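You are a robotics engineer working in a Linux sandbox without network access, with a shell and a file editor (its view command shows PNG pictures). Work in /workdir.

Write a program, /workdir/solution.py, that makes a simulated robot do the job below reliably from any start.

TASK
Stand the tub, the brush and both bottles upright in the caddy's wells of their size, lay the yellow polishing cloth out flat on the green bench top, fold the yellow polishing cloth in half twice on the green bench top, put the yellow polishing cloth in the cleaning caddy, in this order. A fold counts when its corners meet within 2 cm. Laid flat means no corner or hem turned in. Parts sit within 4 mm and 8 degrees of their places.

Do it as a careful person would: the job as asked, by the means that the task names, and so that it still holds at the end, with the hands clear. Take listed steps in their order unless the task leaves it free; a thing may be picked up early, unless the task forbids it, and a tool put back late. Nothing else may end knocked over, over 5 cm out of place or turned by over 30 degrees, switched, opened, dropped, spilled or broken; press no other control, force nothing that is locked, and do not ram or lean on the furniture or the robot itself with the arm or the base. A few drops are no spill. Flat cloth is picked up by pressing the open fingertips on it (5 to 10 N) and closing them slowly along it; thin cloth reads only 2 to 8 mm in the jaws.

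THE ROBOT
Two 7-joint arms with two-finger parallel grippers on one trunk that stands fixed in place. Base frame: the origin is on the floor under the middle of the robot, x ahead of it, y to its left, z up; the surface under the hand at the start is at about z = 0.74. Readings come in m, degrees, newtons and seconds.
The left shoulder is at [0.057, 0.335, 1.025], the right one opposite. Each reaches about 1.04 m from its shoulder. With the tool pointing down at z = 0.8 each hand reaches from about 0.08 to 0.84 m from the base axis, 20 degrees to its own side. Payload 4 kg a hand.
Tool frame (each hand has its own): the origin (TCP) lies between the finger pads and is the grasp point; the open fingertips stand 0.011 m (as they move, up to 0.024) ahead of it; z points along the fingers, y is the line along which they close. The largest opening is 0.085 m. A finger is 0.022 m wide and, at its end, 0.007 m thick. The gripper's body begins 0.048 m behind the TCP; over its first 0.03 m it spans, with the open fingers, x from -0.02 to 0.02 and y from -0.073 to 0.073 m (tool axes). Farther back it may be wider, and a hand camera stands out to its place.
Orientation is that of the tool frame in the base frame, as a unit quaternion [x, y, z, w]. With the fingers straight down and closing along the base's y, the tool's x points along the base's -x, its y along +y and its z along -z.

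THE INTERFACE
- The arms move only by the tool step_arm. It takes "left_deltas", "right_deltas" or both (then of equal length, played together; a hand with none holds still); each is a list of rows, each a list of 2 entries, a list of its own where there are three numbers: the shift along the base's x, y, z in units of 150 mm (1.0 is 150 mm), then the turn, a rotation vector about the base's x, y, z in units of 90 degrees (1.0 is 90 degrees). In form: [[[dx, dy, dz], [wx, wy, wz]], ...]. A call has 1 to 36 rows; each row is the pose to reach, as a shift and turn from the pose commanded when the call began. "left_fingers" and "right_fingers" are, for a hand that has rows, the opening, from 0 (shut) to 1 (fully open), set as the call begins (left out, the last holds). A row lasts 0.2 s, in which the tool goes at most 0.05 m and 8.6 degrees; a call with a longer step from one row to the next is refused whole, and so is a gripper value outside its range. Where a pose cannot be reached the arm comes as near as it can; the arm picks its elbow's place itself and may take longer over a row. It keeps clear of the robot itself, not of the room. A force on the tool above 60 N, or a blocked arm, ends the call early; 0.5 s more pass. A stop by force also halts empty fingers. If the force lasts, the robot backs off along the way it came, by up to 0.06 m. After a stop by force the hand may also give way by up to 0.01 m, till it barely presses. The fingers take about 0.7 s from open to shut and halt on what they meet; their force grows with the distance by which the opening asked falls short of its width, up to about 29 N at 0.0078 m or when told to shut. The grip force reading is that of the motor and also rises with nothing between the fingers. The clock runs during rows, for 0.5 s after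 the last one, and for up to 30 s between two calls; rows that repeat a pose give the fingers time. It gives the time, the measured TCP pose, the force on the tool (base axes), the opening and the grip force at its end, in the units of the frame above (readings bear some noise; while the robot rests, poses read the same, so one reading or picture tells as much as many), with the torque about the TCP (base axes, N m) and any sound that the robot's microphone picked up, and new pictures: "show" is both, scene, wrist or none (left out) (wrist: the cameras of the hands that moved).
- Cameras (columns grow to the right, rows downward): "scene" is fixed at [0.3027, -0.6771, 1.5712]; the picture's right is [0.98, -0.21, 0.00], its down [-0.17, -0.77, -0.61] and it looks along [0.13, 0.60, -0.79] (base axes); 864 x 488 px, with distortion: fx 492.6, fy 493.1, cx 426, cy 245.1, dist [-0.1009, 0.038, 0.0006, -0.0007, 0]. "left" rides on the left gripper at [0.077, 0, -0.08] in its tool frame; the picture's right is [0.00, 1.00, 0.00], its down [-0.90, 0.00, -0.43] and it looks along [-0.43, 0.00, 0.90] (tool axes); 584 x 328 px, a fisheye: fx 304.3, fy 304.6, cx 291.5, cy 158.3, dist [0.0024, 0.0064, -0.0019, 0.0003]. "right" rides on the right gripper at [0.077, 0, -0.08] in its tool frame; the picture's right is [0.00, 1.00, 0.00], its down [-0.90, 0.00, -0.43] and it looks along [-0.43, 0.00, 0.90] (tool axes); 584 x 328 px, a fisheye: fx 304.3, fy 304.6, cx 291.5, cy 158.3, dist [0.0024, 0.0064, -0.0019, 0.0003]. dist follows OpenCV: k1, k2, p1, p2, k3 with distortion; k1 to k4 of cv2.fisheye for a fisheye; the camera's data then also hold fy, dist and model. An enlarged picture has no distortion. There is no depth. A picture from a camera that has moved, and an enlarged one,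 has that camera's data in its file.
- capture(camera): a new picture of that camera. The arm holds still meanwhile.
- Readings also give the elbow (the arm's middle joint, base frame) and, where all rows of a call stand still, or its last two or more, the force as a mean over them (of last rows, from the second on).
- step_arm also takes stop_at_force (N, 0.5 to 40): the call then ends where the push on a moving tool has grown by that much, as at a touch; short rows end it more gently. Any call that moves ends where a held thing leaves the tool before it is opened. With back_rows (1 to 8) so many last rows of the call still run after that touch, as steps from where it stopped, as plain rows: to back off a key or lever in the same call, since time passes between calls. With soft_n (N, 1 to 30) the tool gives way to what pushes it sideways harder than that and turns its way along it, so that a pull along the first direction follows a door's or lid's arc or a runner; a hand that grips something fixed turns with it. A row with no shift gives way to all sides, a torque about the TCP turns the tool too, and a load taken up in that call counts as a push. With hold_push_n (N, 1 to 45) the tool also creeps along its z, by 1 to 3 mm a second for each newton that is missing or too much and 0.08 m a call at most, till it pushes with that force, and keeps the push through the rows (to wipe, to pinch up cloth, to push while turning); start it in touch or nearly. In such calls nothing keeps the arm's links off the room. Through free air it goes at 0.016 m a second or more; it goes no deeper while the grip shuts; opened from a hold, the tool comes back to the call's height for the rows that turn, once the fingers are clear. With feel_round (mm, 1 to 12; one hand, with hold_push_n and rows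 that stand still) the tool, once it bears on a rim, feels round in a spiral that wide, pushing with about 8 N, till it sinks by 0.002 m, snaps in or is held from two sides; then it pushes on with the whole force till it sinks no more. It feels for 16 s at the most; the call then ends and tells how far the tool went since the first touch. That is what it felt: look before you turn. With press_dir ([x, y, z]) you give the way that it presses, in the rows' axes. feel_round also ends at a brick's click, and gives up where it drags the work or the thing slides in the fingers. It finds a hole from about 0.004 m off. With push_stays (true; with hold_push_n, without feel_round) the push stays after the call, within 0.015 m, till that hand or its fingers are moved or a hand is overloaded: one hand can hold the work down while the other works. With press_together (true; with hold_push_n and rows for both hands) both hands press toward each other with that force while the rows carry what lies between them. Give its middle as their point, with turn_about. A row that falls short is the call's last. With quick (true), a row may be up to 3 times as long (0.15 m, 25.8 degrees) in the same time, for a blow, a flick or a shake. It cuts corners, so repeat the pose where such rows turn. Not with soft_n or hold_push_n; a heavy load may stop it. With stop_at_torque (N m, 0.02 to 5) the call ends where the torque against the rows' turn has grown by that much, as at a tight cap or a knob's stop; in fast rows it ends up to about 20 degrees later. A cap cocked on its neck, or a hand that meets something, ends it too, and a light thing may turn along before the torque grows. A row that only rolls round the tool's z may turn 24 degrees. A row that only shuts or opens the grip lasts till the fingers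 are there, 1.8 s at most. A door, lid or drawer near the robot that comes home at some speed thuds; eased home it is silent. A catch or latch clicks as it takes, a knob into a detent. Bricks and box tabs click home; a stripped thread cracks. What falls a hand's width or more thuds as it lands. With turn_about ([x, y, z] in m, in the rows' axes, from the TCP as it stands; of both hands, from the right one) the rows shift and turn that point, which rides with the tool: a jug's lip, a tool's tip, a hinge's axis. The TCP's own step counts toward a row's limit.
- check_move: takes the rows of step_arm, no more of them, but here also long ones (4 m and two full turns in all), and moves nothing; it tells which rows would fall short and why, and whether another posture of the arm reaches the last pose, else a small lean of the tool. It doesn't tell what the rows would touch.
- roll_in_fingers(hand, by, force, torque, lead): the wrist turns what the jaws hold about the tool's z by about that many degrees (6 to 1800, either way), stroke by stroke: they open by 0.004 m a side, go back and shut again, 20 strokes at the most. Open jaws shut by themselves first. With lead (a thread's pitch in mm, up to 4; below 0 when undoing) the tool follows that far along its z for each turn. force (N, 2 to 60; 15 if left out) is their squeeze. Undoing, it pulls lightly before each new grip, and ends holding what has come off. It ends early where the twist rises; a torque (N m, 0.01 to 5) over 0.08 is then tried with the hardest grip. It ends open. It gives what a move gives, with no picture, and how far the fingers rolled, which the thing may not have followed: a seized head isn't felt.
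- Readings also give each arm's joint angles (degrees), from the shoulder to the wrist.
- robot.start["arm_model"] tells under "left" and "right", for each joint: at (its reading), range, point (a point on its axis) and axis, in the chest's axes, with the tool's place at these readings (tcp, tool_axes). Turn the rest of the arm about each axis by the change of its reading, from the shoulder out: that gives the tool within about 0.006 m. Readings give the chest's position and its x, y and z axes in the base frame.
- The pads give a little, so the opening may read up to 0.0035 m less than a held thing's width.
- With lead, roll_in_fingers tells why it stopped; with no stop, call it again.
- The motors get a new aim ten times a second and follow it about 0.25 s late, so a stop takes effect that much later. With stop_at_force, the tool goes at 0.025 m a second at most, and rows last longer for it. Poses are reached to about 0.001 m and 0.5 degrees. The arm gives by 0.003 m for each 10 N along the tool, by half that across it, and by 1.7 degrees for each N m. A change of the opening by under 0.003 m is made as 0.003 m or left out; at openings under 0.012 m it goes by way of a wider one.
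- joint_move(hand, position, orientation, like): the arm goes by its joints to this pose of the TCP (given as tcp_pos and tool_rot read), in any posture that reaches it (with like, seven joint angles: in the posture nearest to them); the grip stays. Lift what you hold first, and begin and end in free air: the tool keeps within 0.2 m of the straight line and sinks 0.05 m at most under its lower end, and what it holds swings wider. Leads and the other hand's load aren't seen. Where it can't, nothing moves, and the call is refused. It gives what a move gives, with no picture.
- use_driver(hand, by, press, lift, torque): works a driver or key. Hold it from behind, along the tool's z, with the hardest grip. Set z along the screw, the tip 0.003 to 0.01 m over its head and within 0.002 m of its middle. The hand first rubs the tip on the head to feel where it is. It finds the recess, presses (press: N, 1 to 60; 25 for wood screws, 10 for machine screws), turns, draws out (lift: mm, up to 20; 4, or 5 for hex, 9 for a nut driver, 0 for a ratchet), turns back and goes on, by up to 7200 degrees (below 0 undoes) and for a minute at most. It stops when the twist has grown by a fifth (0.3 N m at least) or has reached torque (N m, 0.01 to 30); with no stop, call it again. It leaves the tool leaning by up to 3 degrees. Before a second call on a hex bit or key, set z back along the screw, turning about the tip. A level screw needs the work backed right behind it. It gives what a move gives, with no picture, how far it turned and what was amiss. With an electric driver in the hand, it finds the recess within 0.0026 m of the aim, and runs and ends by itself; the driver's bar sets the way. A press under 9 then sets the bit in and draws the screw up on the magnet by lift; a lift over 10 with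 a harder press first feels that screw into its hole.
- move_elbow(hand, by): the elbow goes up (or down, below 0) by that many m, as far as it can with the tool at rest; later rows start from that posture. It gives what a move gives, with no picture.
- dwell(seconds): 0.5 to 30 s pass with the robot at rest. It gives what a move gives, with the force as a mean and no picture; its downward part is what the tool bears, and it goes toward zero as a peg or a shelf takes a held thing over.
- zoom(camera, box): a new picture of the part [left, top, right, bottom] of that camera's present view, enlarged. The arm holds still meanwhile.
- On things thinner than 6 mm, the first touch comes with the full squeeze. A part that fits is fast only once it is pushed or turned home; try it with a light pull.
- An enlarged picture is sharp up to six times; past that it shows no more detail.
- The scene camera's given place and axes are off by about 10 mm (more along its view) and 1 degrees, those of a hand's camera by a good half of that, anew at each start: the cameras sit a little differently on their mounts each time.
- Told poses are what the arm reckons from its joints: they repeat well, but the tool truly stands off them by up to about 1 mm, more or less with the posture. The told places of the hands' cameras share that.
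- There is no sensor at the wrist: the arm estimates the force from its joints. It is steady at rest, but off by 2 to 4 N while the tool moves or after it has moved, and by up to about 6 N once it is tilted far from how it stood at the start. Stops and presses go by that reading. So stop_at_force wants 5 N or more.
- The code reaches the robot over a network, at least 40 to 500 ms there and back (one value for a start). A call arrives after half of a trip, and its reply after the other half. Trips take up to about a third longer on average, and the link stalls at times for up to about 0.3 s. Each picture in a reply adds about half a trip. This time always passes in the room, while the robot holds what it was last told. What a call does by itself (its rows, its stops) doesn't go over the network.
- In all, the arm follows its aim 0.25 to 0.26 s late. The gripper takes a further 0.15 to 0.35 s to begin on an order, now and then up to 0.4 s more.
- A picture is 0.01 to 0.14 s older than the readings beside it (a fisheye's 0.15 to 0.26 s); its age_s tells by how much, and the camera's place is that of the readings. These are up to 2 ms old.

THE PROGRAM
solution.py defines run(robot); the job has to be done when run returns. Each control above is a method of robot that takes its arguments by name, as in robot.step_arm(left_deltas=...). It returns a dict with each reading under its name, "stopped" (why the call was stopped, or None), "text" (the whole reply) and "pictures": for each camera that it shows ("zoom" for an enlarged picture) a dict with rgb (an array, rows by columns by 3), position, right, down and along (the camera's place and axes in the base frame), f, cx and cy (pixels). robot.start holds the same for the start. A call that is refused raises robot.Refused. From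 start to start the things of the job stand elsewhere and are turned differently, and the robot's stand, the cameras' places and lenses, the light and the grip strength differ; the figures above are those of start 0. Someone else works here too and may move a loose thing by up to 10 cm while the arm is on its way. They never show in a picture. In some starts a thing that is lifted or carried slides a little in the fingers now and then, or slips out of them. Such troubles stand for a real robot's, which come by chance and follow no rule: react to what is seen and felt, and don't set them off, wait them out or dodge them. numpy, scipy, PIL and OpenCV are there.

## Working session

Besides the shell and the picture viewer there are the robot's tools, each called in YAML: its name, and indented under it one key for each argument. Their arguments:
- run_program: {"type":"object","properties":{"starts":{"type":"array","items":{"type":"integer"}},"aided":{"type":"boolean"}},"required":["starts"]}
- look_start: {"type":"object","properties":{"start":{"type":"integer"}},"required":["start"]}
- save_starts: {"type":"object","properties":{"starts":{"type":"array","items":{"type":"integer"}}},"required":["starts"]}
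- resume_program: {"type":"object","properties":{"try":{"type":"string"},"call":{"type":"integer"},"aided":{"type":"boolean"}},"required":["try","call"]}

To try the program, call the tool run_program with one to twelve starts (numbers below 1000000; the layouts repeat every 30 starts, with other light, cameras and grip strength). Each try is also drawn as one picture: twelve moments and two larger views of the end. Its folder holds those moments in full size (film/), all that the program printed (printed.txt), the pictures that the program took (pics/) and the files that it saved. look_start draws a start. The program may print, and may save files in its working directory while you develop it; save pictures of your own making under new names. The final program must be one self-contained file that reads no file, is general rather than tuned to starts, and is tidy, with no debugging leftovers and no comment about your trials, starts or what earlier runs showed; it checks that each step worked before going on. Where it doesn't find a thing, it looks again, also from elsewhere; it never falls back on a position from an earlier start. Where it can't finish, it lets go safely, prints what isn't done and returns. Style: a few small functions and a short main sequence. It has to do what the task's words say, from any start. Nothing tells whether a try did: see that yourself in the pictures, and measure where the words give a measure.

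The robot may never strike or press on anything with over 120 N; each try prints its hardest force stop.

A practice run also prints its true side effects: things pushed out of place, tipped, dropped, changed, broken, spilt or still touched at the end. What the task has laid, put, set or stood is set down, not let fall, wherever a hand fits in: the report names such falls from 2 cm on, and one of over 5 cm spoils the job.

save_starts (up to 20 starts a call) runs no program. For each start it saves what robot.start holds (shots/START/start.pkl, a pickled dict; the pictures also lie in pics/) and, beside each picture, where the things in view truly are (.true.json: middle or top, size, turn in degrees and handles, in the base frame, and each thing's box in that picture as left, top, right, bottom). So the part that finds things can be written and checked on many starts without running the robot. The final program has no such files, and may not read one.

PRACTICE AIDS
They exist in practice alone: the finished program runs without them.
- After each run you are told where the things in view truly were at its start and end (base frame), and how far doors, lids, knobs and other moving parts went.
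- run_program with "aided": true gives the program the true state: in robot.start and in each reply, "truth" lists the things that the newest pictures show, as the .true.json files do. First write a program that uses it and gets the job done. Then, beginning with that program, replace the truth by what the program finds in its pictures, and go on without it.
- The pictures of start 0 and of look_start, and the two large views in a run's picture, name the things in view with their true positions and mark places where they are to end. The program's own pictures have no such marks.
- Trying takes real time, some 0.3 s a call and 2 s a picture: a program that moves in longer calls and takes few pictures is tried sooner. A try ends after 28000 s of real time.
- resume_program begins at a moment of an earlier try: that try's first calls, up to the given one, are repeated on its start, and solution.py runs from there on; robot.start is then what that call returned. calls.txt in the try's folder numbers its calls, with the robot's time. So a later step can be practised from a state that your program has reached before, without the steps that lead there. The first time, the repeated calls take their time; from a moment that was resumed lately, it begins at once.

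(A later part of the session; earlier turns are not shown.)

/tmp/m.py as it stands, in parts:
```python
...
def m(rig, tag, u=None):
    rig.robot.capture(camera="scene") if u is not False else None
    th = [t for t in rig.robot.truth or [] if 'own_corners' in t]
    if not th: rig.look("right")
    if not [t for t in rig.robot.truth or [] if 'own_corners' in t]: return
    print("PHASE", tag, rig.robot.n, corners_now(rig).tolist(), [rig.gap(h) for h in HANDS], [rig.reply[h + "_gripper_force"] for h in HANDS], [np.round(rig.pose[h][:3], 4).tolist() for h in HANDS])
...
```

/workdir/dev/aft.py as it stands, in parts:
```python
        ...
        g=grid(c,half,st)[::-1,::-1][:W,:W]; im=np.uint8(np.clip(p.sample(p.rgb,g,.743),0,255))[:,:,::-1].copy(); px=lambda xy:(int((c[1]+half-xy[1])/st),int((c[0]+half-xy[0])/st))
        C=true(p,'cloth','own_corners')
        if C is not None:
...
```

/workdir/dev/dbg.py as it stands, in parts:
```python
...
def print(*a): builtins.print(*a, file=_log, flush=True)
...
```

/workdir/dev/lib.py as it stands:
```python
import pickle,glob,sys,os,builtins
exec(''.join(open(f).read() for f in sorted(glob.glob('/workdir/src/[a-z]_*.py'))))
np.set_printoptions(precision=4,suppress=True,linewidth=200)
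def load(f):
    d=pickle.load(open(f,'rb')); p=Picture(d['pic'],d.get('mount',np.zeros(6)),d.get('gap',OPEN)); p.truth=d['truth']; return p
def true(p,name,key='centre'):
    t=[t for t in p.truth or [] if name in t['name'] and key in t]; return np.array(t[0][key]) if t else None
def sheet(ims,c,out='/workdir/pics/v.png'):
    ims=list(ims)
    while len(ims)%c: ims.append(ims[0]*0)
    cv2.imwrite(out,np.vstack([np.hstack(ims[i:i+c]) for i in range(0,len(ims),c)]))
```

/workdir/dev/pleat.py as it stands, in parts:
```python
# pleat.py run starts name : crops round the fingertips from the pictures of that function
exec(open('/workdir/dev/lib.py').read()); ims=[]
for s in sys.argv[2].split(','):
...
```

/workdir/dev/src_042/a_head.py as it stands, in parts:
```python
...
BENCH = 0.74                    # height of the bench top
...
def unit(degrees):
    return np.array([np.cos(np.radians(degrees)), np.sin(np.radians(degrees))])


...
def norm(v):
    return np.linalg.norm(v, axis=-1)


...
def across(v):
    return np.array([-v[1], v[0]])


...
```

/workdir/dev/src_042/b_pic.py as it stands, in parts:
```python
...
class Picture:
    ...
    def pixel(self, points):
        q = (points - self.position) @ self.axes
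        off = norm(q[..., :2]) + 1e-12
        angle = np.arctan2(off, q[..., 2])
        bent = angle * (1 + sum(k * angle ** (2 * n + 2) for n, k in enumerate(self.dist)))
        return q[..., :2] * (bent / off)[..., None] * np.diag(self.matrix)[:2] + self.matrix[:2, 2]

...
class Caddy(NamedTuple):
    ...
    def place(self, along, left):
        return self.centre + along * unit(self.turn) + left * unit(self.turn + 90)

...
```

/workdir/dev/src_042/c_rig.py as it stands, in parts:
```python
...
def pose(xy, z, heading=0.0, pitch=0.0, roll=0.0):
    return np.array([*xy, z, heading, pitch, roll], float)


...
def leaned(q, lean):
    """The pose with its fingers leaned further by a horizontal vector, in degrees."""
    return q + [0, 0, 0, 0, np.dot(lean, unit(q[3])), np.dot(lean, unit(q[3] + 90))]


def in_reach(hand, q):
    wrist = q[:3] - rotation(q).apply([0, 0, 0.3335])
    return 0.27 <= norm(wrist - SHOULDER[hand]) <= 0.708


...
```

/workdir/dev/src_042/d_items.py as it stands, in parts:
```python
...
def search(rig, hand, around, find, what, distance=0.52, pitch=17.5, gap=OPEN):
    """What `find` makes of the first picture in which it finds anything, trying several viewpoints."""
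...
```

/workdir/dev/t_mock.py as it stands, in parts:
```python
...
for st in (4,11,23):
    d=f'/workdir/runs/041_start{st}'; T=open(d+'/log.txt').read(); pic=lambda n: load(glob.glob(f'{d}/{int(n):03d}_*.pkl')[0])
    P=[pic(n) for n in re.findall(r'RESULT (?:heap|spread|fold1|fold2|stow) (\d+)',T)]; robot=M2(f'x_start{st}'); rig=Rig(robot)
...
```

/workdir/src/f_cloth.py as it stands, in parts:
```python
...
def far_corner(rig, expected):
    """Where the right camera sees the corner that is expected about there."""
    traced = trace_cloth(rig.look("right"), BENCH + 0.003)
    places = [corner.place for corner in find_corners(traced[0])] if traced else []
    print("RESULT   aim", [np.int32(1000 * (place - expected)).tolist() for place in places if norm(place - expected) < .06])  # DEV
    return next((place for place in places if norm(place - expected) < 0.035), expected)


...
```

View /workdir/pics/v.png

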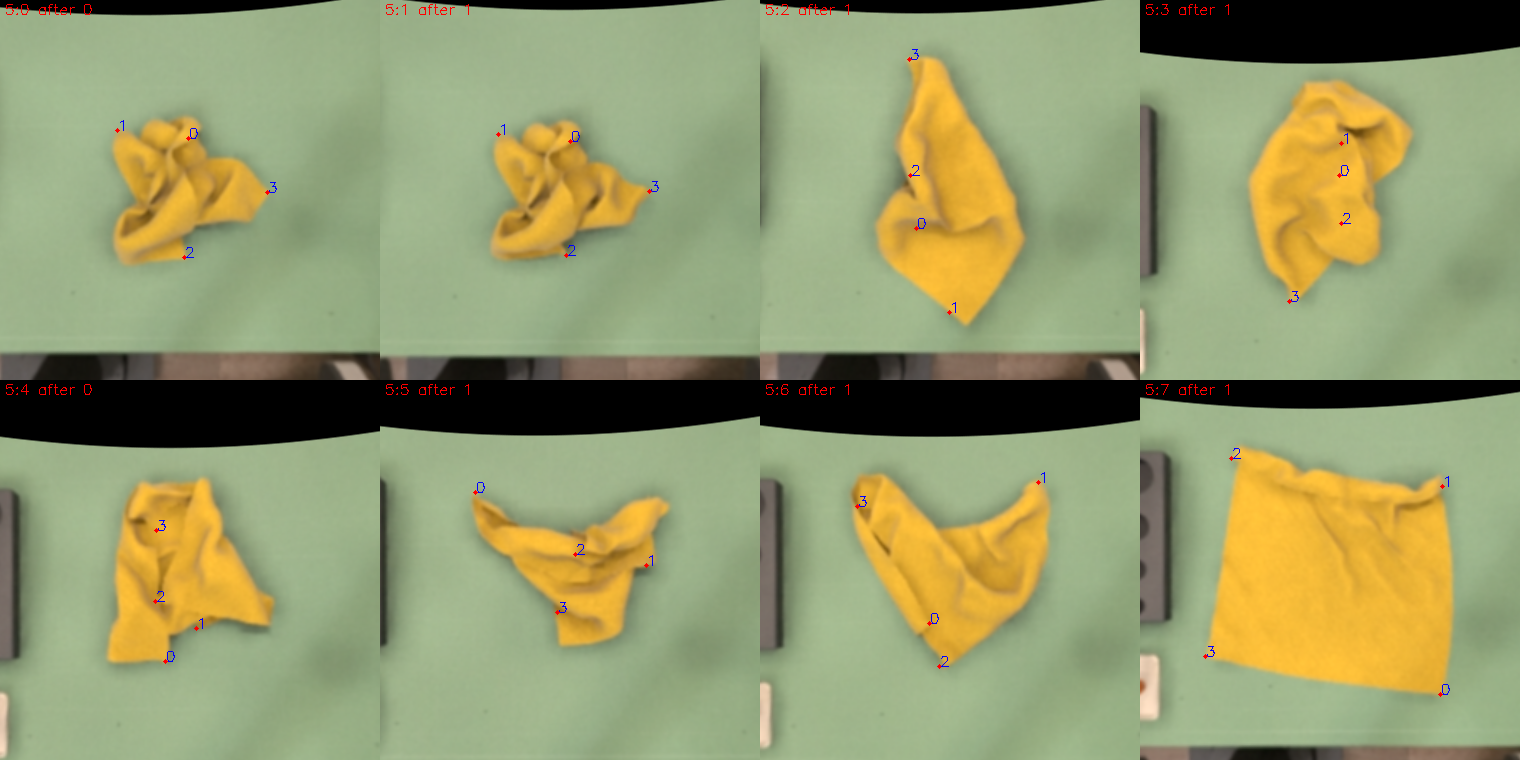

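```bash
cd /workdir && sed -n 25,60p runs/049_start5/log.txt | cut -c1-260; python3 - <<'E'
import pickle
s=pickle.load(open('/workdir/shots/5/start.pkl','rb'))
for j in s['arm_model']['left']['joints'] if 'joints' in s['arm_model']['left'] else [s['arm_model']['left']]: print(j)
E
```

```text
#20 110s t=60.9 ['pinch', 'shake_out'] s | l [ 0.4107 -0.2499  0.8966] F[-0.6,-0.9,0.3] g40.0/0 q[48,66,-48,35,43,90,112] | r [ 0.5044 -0.3519  0.8944] F[-1.0,-0.1,0.5] g40.0/0 q[-28,34,-39,98,25,57,-51]
#21 114s t=62.4 ['pinch', 'shake_out'] s | l [ 0.4118 -0.2484  0.7674] F[0.7,-1.2,0.3] g40.0/0 q[45,74,-48,44,47,76,107] | r [ 0.5056 -0.3518  0.77  ] F[0.7,0.0,-0.9] g40.0/0 q[-23,46,-31,106,36,39,-60]
#22 120s t=63.9 ['pinch', 'shake_out'] s | l [ 0.4246 -0.2376  0.767 ] F[2.3,-2.0,-0.7] g40.0/0 q[43,73,-48,46,48,75,108] | r [ 0.5006 -0.3341  0.7668] F[0.8,-1.3,-0.1] g40.0/0 q[-21,45,-30,107,36,37,-62]
#23 126s t=65.3 ['pinch', 'shake_out'] s | l [ 0.4247 -0.2383  0.7636] F[1.2,-1.5,7.9] g40.5/1 q[44,73,-48,46,48,75,108] | r [ 0.5014 -0.3336  0.7635] F[-0.5,0.0,6.0] g40.0/0 q[-20,46,-30,107,36,37,-62]
#24 135s t=67.0 ['pinch', 'shake_out'] s | l [ 0.4254 -0.2374  0.7655] F[0.4,0.5,6.6] g2.0/43 q[43,73,-48,46,48,74,108] | r [ 0.5027 -0.3334  0.7656] F[-0.3,0.6,6.2] g2.0/43 q[-20,45,-30,107,36,37,-62]
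#25 140s t=67.9 ['pinch', 'shake_out'] s | l [ 0.4235 -0.2371  0.7716] F[0.8,0.8,-2.3] g2.0/42 q[43,72,-48,46,47,75,108] | r [ 0.4997 -0.3342  0.7731] F[-0.3,-1.4,-1.9] g2.0/43 q[-21,44,-30,107,35,38,-62]
RESULT   pinched [0.002, 0.002]
#26 152s t=70.6 ['carry', 'shake_out'] s | l [ 0.4512 -0.1306  1.1232] F[1.8,-2.2,-3.5] g2.0/43 q[37,47,-54,31,40,106,122] | r [ 0.5296 -0.2288  1.1234] F[0.1,-0.5,-0.7] g2.0/43 q[-10,29,-42,61,19,97,-57]
#27 159s t=73.1 ['stretch', 'shake_out'] s | l [ 0.4241 -0.0965  1.124 ] F[1.2,-0.6,-1.7] g2.0/43 q[29,40,-57,47,36,100,117] | r [ 0.5562 -0.2625  1.1242] F[-1.0,0.0,-1.8] g2.0/43 q[-12,32,-41,56,20,99,-52]
#28 172s t=76.6 ['shake_out', 'stow_cloth'] s | l [ 0.4696 -0.0838  1.1233] F[-0.8,-2.6,-0.6] g2.4/43 q[27,56,-96,35,72,118,175] | r [ 0.5063 -0.2751  1.1244] F[2.9,0.0,-0.3] g2.0/42 q[-22,26,-50,68,19,95,-31]
   TEXT ['left hand out of reach, approached as far as the arm can: row 12 (row 12: joint 6, 7 at its end (1 is at the shoulder); short by 0.004 m and 4.0 degrees)']
Trying again: a pose was out of reach
#29 177s t=78.3 ['trail', 'let_go'] s | l [ 0.4695 -0.0839  1.1232] F[-1.2,-2.1,-1.3] g40.5/0 q[28,56,-96,35,72,118,176]
#30 201s t=87.0 ['swing', 'park'] j | l [0.4496 0.5    1.0443] F[1.0,-2.4,-3.6] g40.5/0 q[-37,18,-18,86,5,77,19]
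#31 230s t=95.7 ['trail', 'let_go'] s | r [ 0.5679 -0.182   0.9103] F[-0.2,-1.0,-1.8] g2.0/43 q[-6,36,-33,90,22,52,56]
#32 237s t=97.3 ['trail', 'let_go'] s | r [ 0.66   -0.1793  0.7828] F[0.0,-1.0,-1.3] g2.0/43 q[2,60,-27,64,26,62,60]
#33 242s t=99.0 ['trail', 'let_go'] s | r [ 0.6601 -0.1796  0.7831] F[0.1,-1.3,-1.0] g40.0/0 q[2,60,-27,64,26,62,60]
#34 244s t=99.8 ['let_go', 'stow_cloth'] s | l [0.4501 0.4997 1.044 ] F[0.3,-0.3,-1.8] g40.5/0 q[-37,18,-18,86,5,77,19] | r [ 0.6601 -0.1795  0.7831] F[-0.1,-1.1,-1.2] g40.0/0 q[2,60,-27,64,26,62,60]
#35 248s t=102.3 ['rise', 'survey'] s | r [ 0.6601 -0.1803  0.9537] F[0.0,-0.9,-0.1] g40.0/0 q[3,50,-29,51,22,83,65]
#36 253s t=107.9 ['swing', 'survey'] j | r [ 0.4402 -0.1799  1.2201] F[1.9,-1.2,-1.3] g40.0/0 q[-8,4,-39,74,12,88,-30]
#37 256s t=109.9 ['search', 'survey'] s | r [ 0.44   -0.1804  1.2203] F[0.6,0.1,-0.1] g84.7/0 q[-8,4,-39,74,11,87,-30]
#38 pic 4 right ['search', 'survey'] [[0.444, -0.184, 0.741], [0.333, -0.228, 0.743], [0.513, -0.176, 0.741], [0.666, -0.175, 0.741]] 0.812 0.4
RESULT after 1 4 [220 288 235 236] [23 16 85 16] TRUE open 0.4 top 0.812 edges [222, 119, 187, 153] diag [69, 337] z [0, 2, 0, 0]
#39 267s t=119.3 ['pinch', 'shake_out'] s | l [ 0.3319 -0.155   0.9431] F[1.7,-0.5,-1.7] g40.5/0 q[35,50,-57,70,40,80,107] | r [ 0.4403 -0.3021  0.9663] F[0.6,-0.3,-1.7] g40.0/0 q[-19,17,-31,105,12,60,-60]
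#40 272s t=122.1 ['pinch', 'shake_out'] s | l [ 0.3163 -0.2471  0.7699] F[1.0,-0.4,-0.7] g40.5/0 q[46,70,-54,60,54,72,127] | r [ 0.4394 -0.319   0.7697] F[0.5,-1.4,-0.4] g40.0/0 q[-12,38,-18,118,24,27,-73]
#41 278s t=123.6 ['pinch', 'shake_out'] s | l [ 0.3338 -0.2453  0.767 ] F[0.8,-0.4,-0.4] g40.5/0 q[45,71,-54,59,54,72,129] | r [ 0.4412 -0.3014  0.7671] F[-0.6,-3.0,0.9] g40.0/0 q[-8,38,-17,118,24,27,-76]
#42 283s t=125.1 ['pinch', 'shake_out'] s | l [ 0.3345 -0.2461  0.7636] F[-0.8,1.0,6.6] g40.7/2 q[45,71,-54,58,54,72,130] | r [ 0.4416 -0.3012  0.7653] F[-0.3,-1.8,6.4] g40.0/1 q[-8,39,-17,118,24,26,-75]
#43 318s t=130.7 ['pinch', 'shake_out'] s | l [ 0.3358 -0.2479  0.7679] F[-1.0,-2.1,7.2] g2.4/42 q[45,71,-54,58,54,72,130] | r [ 0.4411 -0.3026  0.7682] F[-1.0,-1.1,7.2] g7.9/17 q[-8,38,-17,119,24,26,-76]
#44 327s t=132.1 ['pinch', 'shake_out'] s | l [ 0.3342 -0.2452  0.774 ] F[2.7,-2.0,-0.9] g2.4/43 q[45,70,-54,58,53,73,130] | r [ 0.4407 -0.3016  0.7775] F[-1.3,-0.7,-2.4] g2.9/42 q[-8,37,-18,118,23,28,-75]
RESULT   pinched [0.0024, 0.0029]
#45 342s t=135.1 ['carry', 'shake_out'] s | l [ 0.4356 -0.1496  1.1236] F[2.2,-2.0,-0.8] g2.4/43 q[38,48,-60,33,45,105,154] | r [ 0.5429 -0.2079  1.1242] F[-2.9,0.3,-0.3] g2.9/43 q[-1,29,-29,57,14,97,-72]
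#46 348s t=136.4 ['stretch', 'shake_out'] s | l [ 0.4334 -0.1476  1.124 ] F[3.2,-1.3,-3.4] g2.4/43 q[37,47,-60,34,44,105,154] | r [ 0.5457 -0.2088  1.1253] F[-1.7,0.9,0.0] g2.9/42 q[-1,29,-29,57,14,97,-72]
   TEXT ["stopped in row 3 (right hand): the force on the tool changed by as much as was asked; the commanded pose now lies on the row's line, as far along as the tool got"]
#47 359s t=139.0 ['shake_out', 'stow_cloth'] s | l [ 0.4613 -0.1324  1.1223] F[-1.3,0.7,-1.4] g2.4/43 q[33,60,-109,35,88,117,176] | r [ 0.5121 -0.2263  1.1232] F[0.9,-0.1,-0.3] g2.9/43 q[-8,24,-36,66,14,94,-43]
   TEXT ['left hand out of reach, approached as far as the arm can: row 6 (row 6: joint 6, 7 at its end (1 is at the shoulder); short by 0.005 m and 3.0 degrees)']
Trying again: a pose was out of reach
{'at': [136.26, -47.75, 82.05, 93.9, 47.26, 93.24, 125.48], 'range': [[-175.0, 175.0], [-126.0, 126.0], [-175.0, 175.0], [2.0, 145.0], [-175.0, 175.0], [-117.0, 117.0], [-175.0, 175.0]], 'point': [[0.06, 0.33, -0.1284], [0.0637, 0.3261, 0.0], [0.1806, 0.4292, 0.1414], [0.2895, 0.5346, 0.2876], [0.4066, 0.3628, 0.304], [0.4679, 0.2766, 0.31], [0.4678, 0.2765, 0.1425]], 'axis': [[0.0, 0.0, -1.0], [0.6914, -0.7225, 0.0], [0.5348, 0.5118, 0.6723], [0.5767, 0.3605, -0.7331], [0.5797, -0.8129, 0.0564], [0.8142, 0.5807, 0.0002], [0.0001, 0.0002, -1.0]], 'slides': [False, False, False, False, False, False, False], 'tcp': [0.4678, 0.2766, 0.0005], 'tool_axes': [[-1.0, -0.0002, -0.0001], [-0.0002, 1.0, 0.0002], [0.0001, 0.0002, -1.0]]}
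```

```bash
cd /workdir && python3 - <<'E'
exec(open('/workdir/dev/lib.py').read()); ims=[]
for s in (7,18,15,19):
    fs=sorted(glob.glob(f'/workdir/runs/049_start{s}/*_stow.pkl'))
    n=int(fs[-1].split('/')[-1][:3]); fs=fs[1:]+glob.glob(f'/workdir/runs/049_start{s}/{n+1:03d}_*.pkl')
    for f in fs:
        p=load(f); im=p.raw['rgb'][:,:,::-1].copy(); C=true(p,'cloth','own_corners')
        if C is not None:
            for k,q in enumerate(C):
                u=tuple(np.int32(p.pixel(np.array(q)))); cv2.circle(im,u,2,(0,0,255),-1); cv2.putText(im,str(k),u,0,.5,(255,0,0),1)
        cv2.putText(im,str(s),(4,16),0,.6,(0,0,255),2); ims.append(im[:,40:540])
sheet(ims,3)
E
```

```text
(no output)
```

View /workdir/pics/v.png

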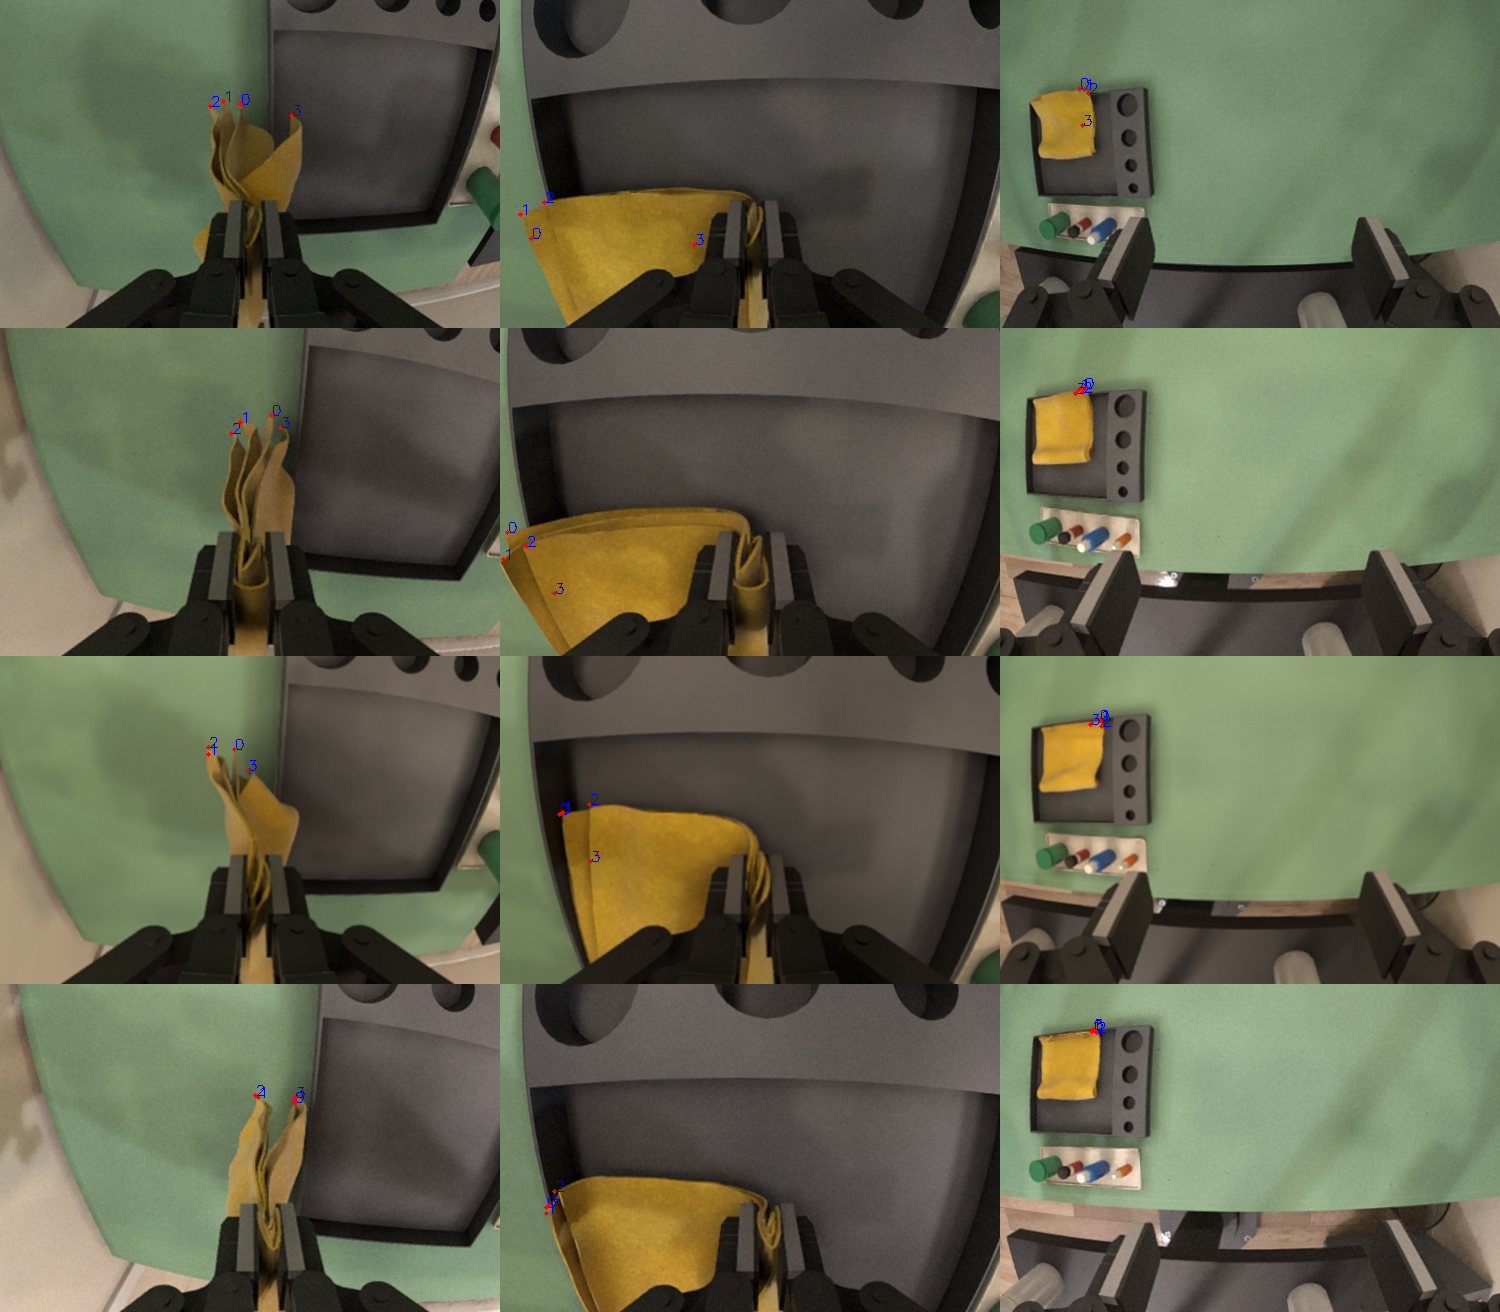

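```bash
cd /workdir && cat dev/lib.py | head -30; python3 - <<'E'
exec(open('/workdir/dev/lib.py').read()); import json
for s in range(30):
    t=json.load(open(glob.glob(f'/workdir/shots/{s}/pics/*scene*.true.json')[0])); t=t if isinstance(t,list) else t['things']
    c=[x for x in t if 'caddy' in x['name'] and 'middle' in x][0]
    turn=c['turn_deg'] if 'turn_deg' in c else c['turn']
    cad=Caddy(np.array(c['middle'][:2]),turn+90); out=[]
    for along,z in((.122,.23),(.122,.124),(.15,.18),(.15,.124),(.16,.124),(.012,.014)):
        xy,far=cad.place(along,.046),unit(cad.turn); right=pose(xy-.06*across(far),BENCH+z); aside=8 if z>.1 else -8
        out.append(next((a for a in range(70) if in_reach('right',leaned(right,a*far+aside*across(far)))),99))
    print(s,np.round(cad.centre,3),round(cad.turn),out)
E
```

```text
import pickle,glob,sys,os,builtins
exec(''.join(open(f).read() for f in sorted(glob.glob('/workdir/src/[a-z]_*.py'))))
np.set_printoptions(precision=4,suppress=True,linewidth=200)
def load(f):
    d=pickle.load(open(f,'rb')); p=Picture(d['pic'],d.get('mount',np.zeros(6)),d.get('gap',OPEN)); p.truth=d['truth']; return p
def true(p,name,key='centre'):
    t=[t for t in p.truth or [] if name in t['name'] and key in t]; return np.array(t[0][key]) if t else None
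def sheet(ims,c,out='/workdir/pics/v.png'):
    ims=list(ims)
    while len(ims)%c: ims.append(ims[0]*0)
    cv2.imwrite(out,np.vstack([np.hstack(ims[i:i+c]) for i in range(0,len(ims),c)]))Traceback (most recent call last):
  File "<stdin>", line 4, in <module>
IndexError: list index out of range
```

```bash
cd /workdir && python3 - <<'E'
exec(open('/workdir/dev/lib.py').read()); import json
for s in range(30):
    g=glob.glob(f'/workdir/shots/{s}/pics/*scene*.true.json')
    if not g: continue
    t=json.load(open(g[0])); t=t if isinstance(t,list) else t['things']
    c=[x for x in t if 'caddy' in x['name'] and 'centre' in x][0]
    if s==0: print(c)
    turn=[v for k,v in c.items() if 'turn' in k or 'yaw' in k][0]
    cad=Caddy(np.array(c['centre'][:2]),turn+90); out=[]
    for along,z in((.122,.23),(.122,.124),(.15,.18),(.15,.124),(.16,.124),(.012,.014)):
        xy,far=cad.place(along,.046),unit(cad.turn); right=pose(xy-.06*across(far),BENCH+z); aside=8 if z>.1 else -8
        out.append(next((a for a in range(70) if in_reach('right',leaned(right,a*far+aside*across(far)))),99))
    print(s,np.round(cad.centre,3),round(cad.turn),out)
E
```

```text
{'name': 'cleaning caddy', 'centre': [0.538, 0.09, 0.754], 'size': [0.292, 0.216, 0.028], 'yaw': -91.0, 'tilt': 0, 'foot_top_z': [0.74, 0.768], 'box': [403, 147, 522, 247]}
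0 [0.538 0.09 ] -1 [11, 4, 11, 8, 10, 0]
1 [0.447 0.107] -2 [0, 0, 0, 0, 0, 0]
2 [0.489 0.108] 1 [5, 0, 6, 3, 5, 0]
3 [0.553 0.17 ] -1 [23, 16, 24, 21, 23, 9]
4 [0.44  0.063] -2 [0, 0, 0, 0, 0, 0]
5 [0.555 0.17 ] 0 [24, 17, 25, 22, 23, 9]
6 [0.549 0.18 ] 0 [24, 17, 25, 22, 24, 10]
7 [0.44  0.168] 2 [6, 0, 6, 3, 4, 0]
8 [0.6   0.162] 0 [30, 23, 31, 28, 30, 15]
9 [0.502 0.157] 2 [14, 7, 15, 11, 13, 0]
10 [0.437 0.266] 0 [22, 14, 22, 18, 20, 14]
11 [0.555 0.22 ] 0 [32, 25, 33, 30, 32, 20]
12 [0.443 0.207] -1 [11, 3, 12, 8, 9, 0]
13 [0.495 0.158] -1 [12, 4, 13, 9, 11, 0]
14 [0.444 0.074] -1 [0, 0, 0, 0, 0, 0]
15 [0.499 0.114] 0 [7, 0, 8, 5, 6, 0]
16 [0.449 0.189] -2 [9, 1, 9, 5, 7, 0]
17 [0.543 0.221] 3 [30, 23, 32, 28, 30, 17]
18 [0.495 0.184] -3 [15, 7, 16, 12, 14, 2]
19 [0.545 0.138] -2 [17, 10, 18, 15, 16, 2]
20 [0.499 0.206] 0 [21, 13, 21, 18, 19, 8]
21 [0.541 0.121] -2 [14, 7, 15, 12, 14, 0]
22 [0.454 0.161] 0 [6, 0, 7, 3, 5, 0]
23 [0.505 0.27 ] 0 [34, 26, 35, 31, 33, 26]
24 [0.54  0.059] 1 [8, 2, 9, 6, 8, 0]
25 [0.496 0.08 ] 1 [3, 0, 4, 1, 3, 0]
26 [0.549 0.141] 1 [19, 12, 20, 17, 19, 3]
27 [0.45  0.105] 0 [0, 0, 0, 0, 0, 0]
28 [0.546 0.179] 2 [24, 17, 25, 22, 24, 9]
29 [0.545 0.229] -2 [32, 24, 33, 29, 31, 22]
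```

```bash
cd /workdir && python3 - <<'E'
exec(open('/workdir/dev/lib.py').read()); ims=[]
for r in ('048_13','048_14','049_1','049_6','049_15','049_2','049_7','049_22','048_8','048_16'):
    d='/workdir/runs/'+r.replace('_','_start')
    for f in (sorted(glob.glob(d+'/*_fold_again.pkl'))[0],glob.glob(d+'/*far_corner.pkl')[0]):
        p=load(f); im=p.raw['rgb'][:,:,::-1].copy(); C=true(p,'cloth','own_corners'); K=2.5
        im=cv2.resize(im[150:270,232:352],None,fx=K,fy=K,interpolation=cv2.INTER_CUBIC)
        for k,q in enumerate(C):
            u=tuple(np.int32((p.pixel(np.array(q))-[232,150])*K)); cv2.circle(im,u,2,(0,0,255),-1); cv2.putText(im,str(k),u,0,.5,(255,0,0),1)
        cv2.putText(im,r+' z%d,%d'%tuple(1000*C[1:3,2]-740),(4,16),0,.6,(0,0,255),2); ims.append(im)
sheet(ims[0:10:2]+ims[1:10:2]+ims[10::2]+ims[11::2],5)
E
```

```text
(no output)
```

View /workdir/pics/v.png

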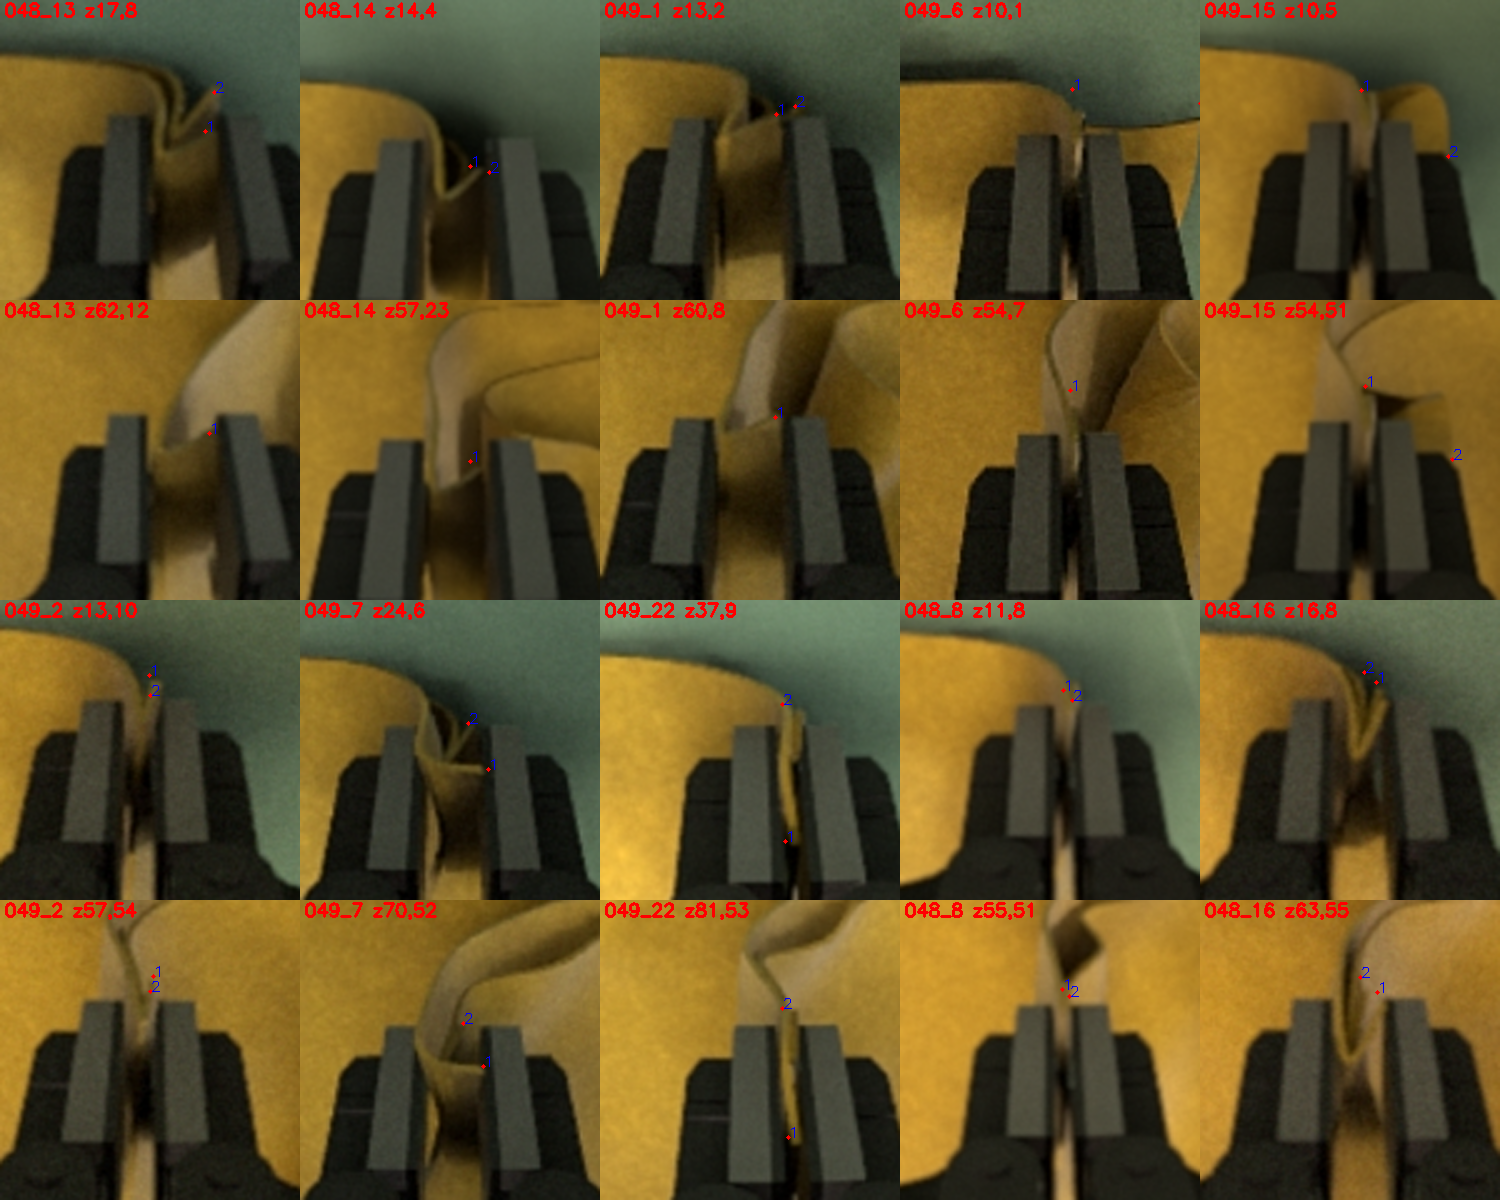

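```bash
cd /workdir && cat > dev/t_f7.py <<'E'
# flip pinch: hems relative to the pinch, and whether the lower ply was kept
import re,glob,sys,numpy as np
rows=[]
for r in sys.argv[1:]:
  for d in sorted(glob.glob(f'/workdir/runs/{r}_start*'),key=lambda d:int(d.split('start')[1])):
    T=open(d+'/log.txt').read(); m=re.search(r"\['pinch', 'fold_again'\]",T)
    if not m: continue
    pics=lambda s:[np.array(eval(x)) for x in re.findall(r"pic \d+ \w+ \[.*?\] (\[\[.*?\]\])",s)]
    C=pics(T[:m.start()])[-1]; rest=T[m.start():]
    a=C[0]+C[3]-C[1]-C[2]; a[2]=0; a/=np.linalg.norm(a); v=np.array([-a[1],a[0],0]); B=np.array([a,v]).T
    L=re.findall(r"t=([\d.]+) \['pinch', 'fold_again'\] s \| l \[(.*?)\] .*\| r \[(.*?)\] F(\[.*?\]) g([\d.]+)/(\d+)",rest); H=np.array(L[1][2].split(),float)
    i=rest.find("['far_corner'"); M=pics(rest[rest.rfind('#',0,i):])[0]; E=pics(rest[rest.find("['stroke'"):])[0]
    f=lambda x:'%4d%4d'%tuple(np.round(1000*x@B)); lost=1000*np.linalg.norm(M[2]-M[1])
    print(f"{d.split('/')[-1].replace('start',''):7s} H-c1{f(H-C[1])} H-c2{f(H-C[2])} z {1000*C[1][2]-740:3.0f}{1000*C[2][2]-740:3.0f} Hz {1000*H[2]-740:.1f} close {float(L[2][0])-float(L[1][0]):.1f}s g{L[2][4]:>5}/{L[2][5]:2} F{L[2][3]:18} c2-c1 {lost:4.0f} {'LOST' if lost>22 else '    '} end %d"%(1000*max(np.linalg.norm(p-q) for p in E for q in E)))
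E
python3 dev/t_f7.py 042 043 044 048 049
```

```text
042_121 H-c1  19  16 H-c2  24  12 z   1  1 Hz 26.4 close 0.9s g  2.9/7  F[0.3,1.0,-1.0]     c2-c1   91 LOST end 18
042_122 H-c1  16  16 H-c2  21  16 z   3  2 Hz 26.3 close 1.0s g  9.9/27 F[-1.8,1.9,-0.9]    c2-c1   10      end 12
042_123 H-c1  16  18 H-c2  17   9 z   4  7 Hz 26.0 close 0.7s g  3.2/31 F[-0.4,-2.0,-1.4]   c2-c1    7      end 12
042_130 H-c1  17  16 H-c2  21  14 z   1  1 Hz 26.3 close 1.2s g  9.6/38 F[-0.5,-0.5,-0.2]   c2-c1  111 LOST end 15
042_134 H-c1  16  14 H-c2  19  11 z   1  1 Hz 26.7 close 1.4s g  3.6/34 F[0.6,0.0,0.2]      c2-c1    5      end 12
042_136 H-c1  15  15 H-c2  22  12 z   1  1 Hz 26.9 close 1.1s g  7.7/32 F[1.5,1.4,1.6]      c2-c1    4      end 23
042_138 H-c1  16  17 H-c2  19  11 z   4  5 Hz 26.2 close 0.9s g  9.6/21 F[-0.3,2.1,0.7]     c2-c1   79 LOST end 14
042_139 H-c1  16  16 H-c2  22  14 z   1  1 Hz 26.3 close 0.8s g  4.8/12 F[-0.3,0.0,-2.7]    c2-c1    5      end 16
042_140 H-c1  17  15 H-c2  21  10 z   1  1 Hz 26.7 close 1.1s g  3.7/36 F[-2.4,-0.8,-0.1]   c2-c1   10      end 17
042_145 H-c1  18  13 H-c2  21   7 z   1  1 Hz 26.3 close 1.1s g  4.1/27 F[-2.0,2.8,-0.6]    c2-c1   11      end 18
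042_149 H-c1  16  16 H-c2  17  11 z   1  3 Hz 25.9 close 1.0s g  3.6/28 F[-0.8,3.2,-0.1]    c2-c1    5      end 15
043_3   H-c1  15  17 H-c2  19  14 z   1  1 Hz 26.2 close 1.0s g  4.8/26 F[0.8,0.9,-0.5]     c2-c1    6      end 16
043_4   H-c1  15  11 H-c2  20  10 z   1  1 Hz 26.3 close 0.8s g  7.7/24 F[1.1,2.5,0.3]      c2-c1    6      end 20
043_8   H-c1  16  15 H-c2  22  11 z   1  1 Hz 26.5 close 1.3s g  8.0/29 F[0.7,3.9,-0.8]     c2-c1    9      end 19
043_9   H-c1  18  15 H-c2  22  13 z   1  1 Hz 26.5 close 0.8s g  4.8/12 F[0.2,1.9,-0.3]     c2-c1    6      end 19
043_10  H-c1  17  19 H-c2  22  14 z   1  1 Hz 26.2 close 0.8s g  4.0/22 F[-1.1,0.5,-0.4]    c2-c1    9      end 18
043_11  H-c1  12  14 H-c2  19  14 z   3  1 Hz 26.3 close 0.8s g  3.2/23 F[0.6,3.0,-0.8]     c2-c1   26 LOST end 20
043_13  H-c1  16  17 H-c2  20  14 z   1  1 Hz 26.0 close 0.9s g  5.3/15 F[0.3,2.1,-0.3]     c2-c1    6      end 16
043_14  H-c1  16  15 H-c2  21  11 z   1  1 Hz 26.3 close 1.0s g 12.1/19 F[0.1,-0.5,-0.2]    c2-c1  112 LOST end 27
043_16  H-c1  17  16 H-c2  21  13 z   1  1 Hz 26.2 close 0.8s g  4.6/7  F[0.1,3.1,-0.5]     c2-c1    9      end 13
043_17  H-c1  18  17 H-c2  22  13 z   1  1 Hz 26.3 close 1.1s g  3.9/24 F[2.1,1.2,0.1]      c2-c1    8      end 17
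043_23  H-c1  15  19 H-c2  18  16 z   1  1 Hz 26.7 close 0.8s g  3.2/43 F[1.4,1.1,-1.2]     c2-c1   10      end 17
043_24  H-c1  15  12 H-c2  20   7 z   2  4 Hz 26.3 close 1.3s g  4.8/22 F[-0.1,1.3,1.6]     c2-c1    6      end 20
044_3   H-c1  17  15 H-c2  21  11 z   1  1 Hz 26.2 close 0.8s g  5.3/18 F[0.2,0.0,-0.7]     c2-c1    9      end 15
044_4   H-c1  15  12 H-c2  20  10 z   2  4 Hz 26.2 close 0.9s g  9.1/33 F[-0.6,1.1,0.8]     c2-c1    3      end 14
044_8   H-c1  17  14 H-c2  23  12 z   1  1 Hz 26.8 close 1.4s g  3.2/38 F[1.1,2.7,0.3]      c2-c1   21      end 24
044_9   H-c1  19  14 H-c2  22   9 z   1  2 Hz 26.6 close 0.8s g  4.4/12 F[0.9,2.3,-0.7]     c2-c1    9      end 15
044_10  H-c1  20  19 H-c2  26  13 z   1  1 Hz 26.3 close 0.8s g  2.4/23 F[0.0,1.1,-0.7]     c2-c1   40 LOST end 25
044_11  H-c1  15  14 H-c2  20   9 z   1  1 Hz 26.3 close 0.8s g 12.4/22 F[-0.8,1.0,-0.9]    c2-c1  130 LOST end 13
044_13  H-c1  17  16 H-c2  22  16 z   3  1 Hz 26.4 close 0.9s g  5.6/16 F[-1.3,0.1,1.3]     c2-c1    8      end 11
044_14  H-c1  19  14 H-c2  21  11 z   1  2 Hz 26.3 close 1.1s g 11.6/19 F[-1.2,0.4,0.4]     c2-c1   11      end 12
044_16  H-c1  18  15 H-c2  24  11 z   1  1 Hz 26.3 close 1.4s g  3.0/30 F[0.8,1.7,-0.6]     c2-c1    9      end 14
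044_17  H-c1  17  15 H-c2  25  12 z   1  1 Hz 26.7 close 1.1s g 10.1/38 F[1.8,0.6,2.5]      c2-c1  106 LOST end 13
044_23  H-c1  11  17 H-c2  19  15 z   1  1 Hz 26.5 close 0.9s g  3.2/43 F[0.5,1.6,-2.2]     c2-c1   15      end 16
044_24  H-c1  19  12 H-c2  22  10 z   3  3 Hz 26.4 close 0.8s g  6.4/19 F[-0.1,3.5,0.2]     c2-c1    6      end 25
048_3   H-c1  13  16 H-c2  17  13 z   1  1 Hz 25.8 close 0.8s g  4.8/26 F[-0.6,0.6,-0.4]    c2-c1    6      end 11
048_4   H-c1  14  13 H-c2  17   9 z   3  4 Hz 26.0 close 0.8s g  3.2/32 F[1.1,3.1,0.9]      c2-c1   11      end 18
048_8   H-c1  14  15 H-c2  21  12 z   1  1 Hz 26.2 close 1.5s g  2.4/39 F[0.9,2.6,1.6]      c2-c1    6      end 17
048_9   H-c1  16  15 H-c2  21  10 z   1  2 Hz 25.9 close 0.8s g  3.7/35 F[1.0,2.4,0.5]      c2-c1    5      end 16
048_10  H-c1  18  17 H-c2  20  11 z   1  1 Hz 25.9 close 0.8s g  5.6/4  F[-0.8,0.6,0.2]     c2-c1    7      end 16
048_11  H-c1  14  14 H-c2  17  11 z   1  1 Hz 25.7 close 0.9s g  7.2/23 F[-0.3,0.9,-1.9]    c2-c1    7      end 15
048_13  H-c1  15  15 H-c2  19  15 z   3  1 Hz 25.3 close 0.9s g 11.2/23 F[-0.4,0.3,0.3]     c2-c1  127 LOST end 12
048_14  H-c1  18  15 H-c2  21  12 z   3  4 Hz 25.9 close 1.1s g 10.0/19 F[-1.0,0.4,0.6]     c2-c1   68 LOST end 25
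048_16  H-c1  18  16 H-c2  23  14 z   1  1 Hz 25.6 close 0.7s g  8.4/30 F[0.9,2.1,-1.5]     c2-c1    9      end 17
048_17  H-c1  14  15 H-c2  22  18 z   4  3 Hz 25.7 close 1.1s g  7.3/37 F[1.1,0.4,0.5]      c2-c1   20      end 17
048_23  H-c1  15  19 H-c2  21  17 z   2  1 Hz 26.1 close 0.8s g  4.9/27 F[-1.2,0.1,-0.5]    c2-c1    7      end 14
048_24  H-c1  16  12 H-c2  19  11 z   1  1 Hz 25.9 close 0.8s g  7.6/20 F[1.4,3.0,-0.1]     c2-c1    6      end 18
049_1   H-c1  19  15 H-c2  23  11 z   1  1 Hz 25.4 close 1.0s g 11.2/21 F[0.0,1.9,-1.1]     c2-c1   81 LOST end 17
049_2   H-c1  17  16 H-c2  20  12 z   1  1 Hz 25.8 close 1.5s g  4.8/26 F[1.3,1.2,-1.8]     c2-c1    5      end 13
049_6   H-c1  17  14 H-c2  20  13 z   1  1 Hz 26.1 close 1.0s g  2.6/19 F[0.6,3.4,0.7]      c2-c1   89 LOST end 105
049_7   H-c1  16  15 H-c2  22  11 z   1  1 Hz 25.4 close 1.8s g  9.1/33 F[-1.8,1.8,-1.0]    c2-c1   19      end 15
049_12  H-c1  13  14 H-c2  20  15 z   3  1 Hz 25.7 close 1.0s g  4.5/29 F[0.4,-1.7,-0.2]    c2-c1    4      end 10
049_15  H-c1  15  17 H-c2  21  12 z   1  3 Hz 25.8 close 0.9s g  3.3/22 F[0.4,0.5,-1.3]     c2-c1   23 LOST end 24
049_18  H-c1  15  14 H-c2  18  12 z   1  1 Hz 25.6 close 0.8s g  7.1/35 F[1.0,2.5,-1.9]     c2-c1    4      end 14
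049_19  H-c1  15  15 H-c2  21  13 z   1  1 Hz 25.9 close 1.9s g  3.6/44 F[0.5,-0.5,1.1]     c2-c1    7      end 14
049_20  H-c1  18  17 H-c2  22  13 z   1  1 Hz 26.0 close 1.7s g  4.4/23 F[1.2,2.1,-0.7]     c2-c1    8      end 16
049_21  H-c1  16  16 H-c2  21   9 z   1  1 Hz 25.9 close 1.5s g  4.2/33 F[-0.1,0.8,-0.4]    c2-c1    7      end 14
049_22  H-c1  15  15 H-c2  19  13 z   1  1 Hz 26.1 close 1.5s g  2.9/44 F[1.3,2.9,-1.9]     c2-c1   28 LOST end 9
```

```bash
cd /workdir && python3 - <<'E'
exec(open('/workdir/dev/lib.py').read()); ims=[]; ims2=[]
import re
for r in ('048_13','048_14','049_1','049_6','049_15','049_2'):
    d='/workdir/runs/'+r.replace('_','_start'); T=open(d+'/log.txt').read(); n=re.findall(r'RESULT after 4 (\d+)',T)[0]
    for f,L in ((sorted(glob.glob(d+'/*_fold_again.pkl'))[1],ims),(glob.glob(d+f'/{int(n):03d}_*.pkl')[0],ims2)):
        p=load(f); im=p.raw['rgb'][:,:,::-1].copy(); C=true(p,'cloth','own_corners'); K=2
        c=np.int32(p.pixel(C[0]))+([0,50] if L is ims else [40,60]); c=np.clip(c,[125,100],[459,228]); o=c-[125,100]
        im=cv2.resize(im[o[1]:o[1]+200,o[0]:o[0]+250],None,fx=K,fy=K,interpolation=cv2.INTER_CUBIC)
        for k,q in enumerate(C):
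            u=tuple(np.int32((p.pixel(np.array(q))-o)*K)); cv2.circle(im,u,2,(0,0,255),-1); cv2.putText(im,str(k),u,0,.5,(255,0,0),1)
        cv2.putText(im,r+' z%d,%d'%tuple(1000*C[1:3,2]-740),(4,16),0,.6,(0,0,255),2); L.append(im)
sheet(ims[:3]+ims2[:3]+ims[3:]+ims2[3:],3)
E
```

```text
(no output)
```

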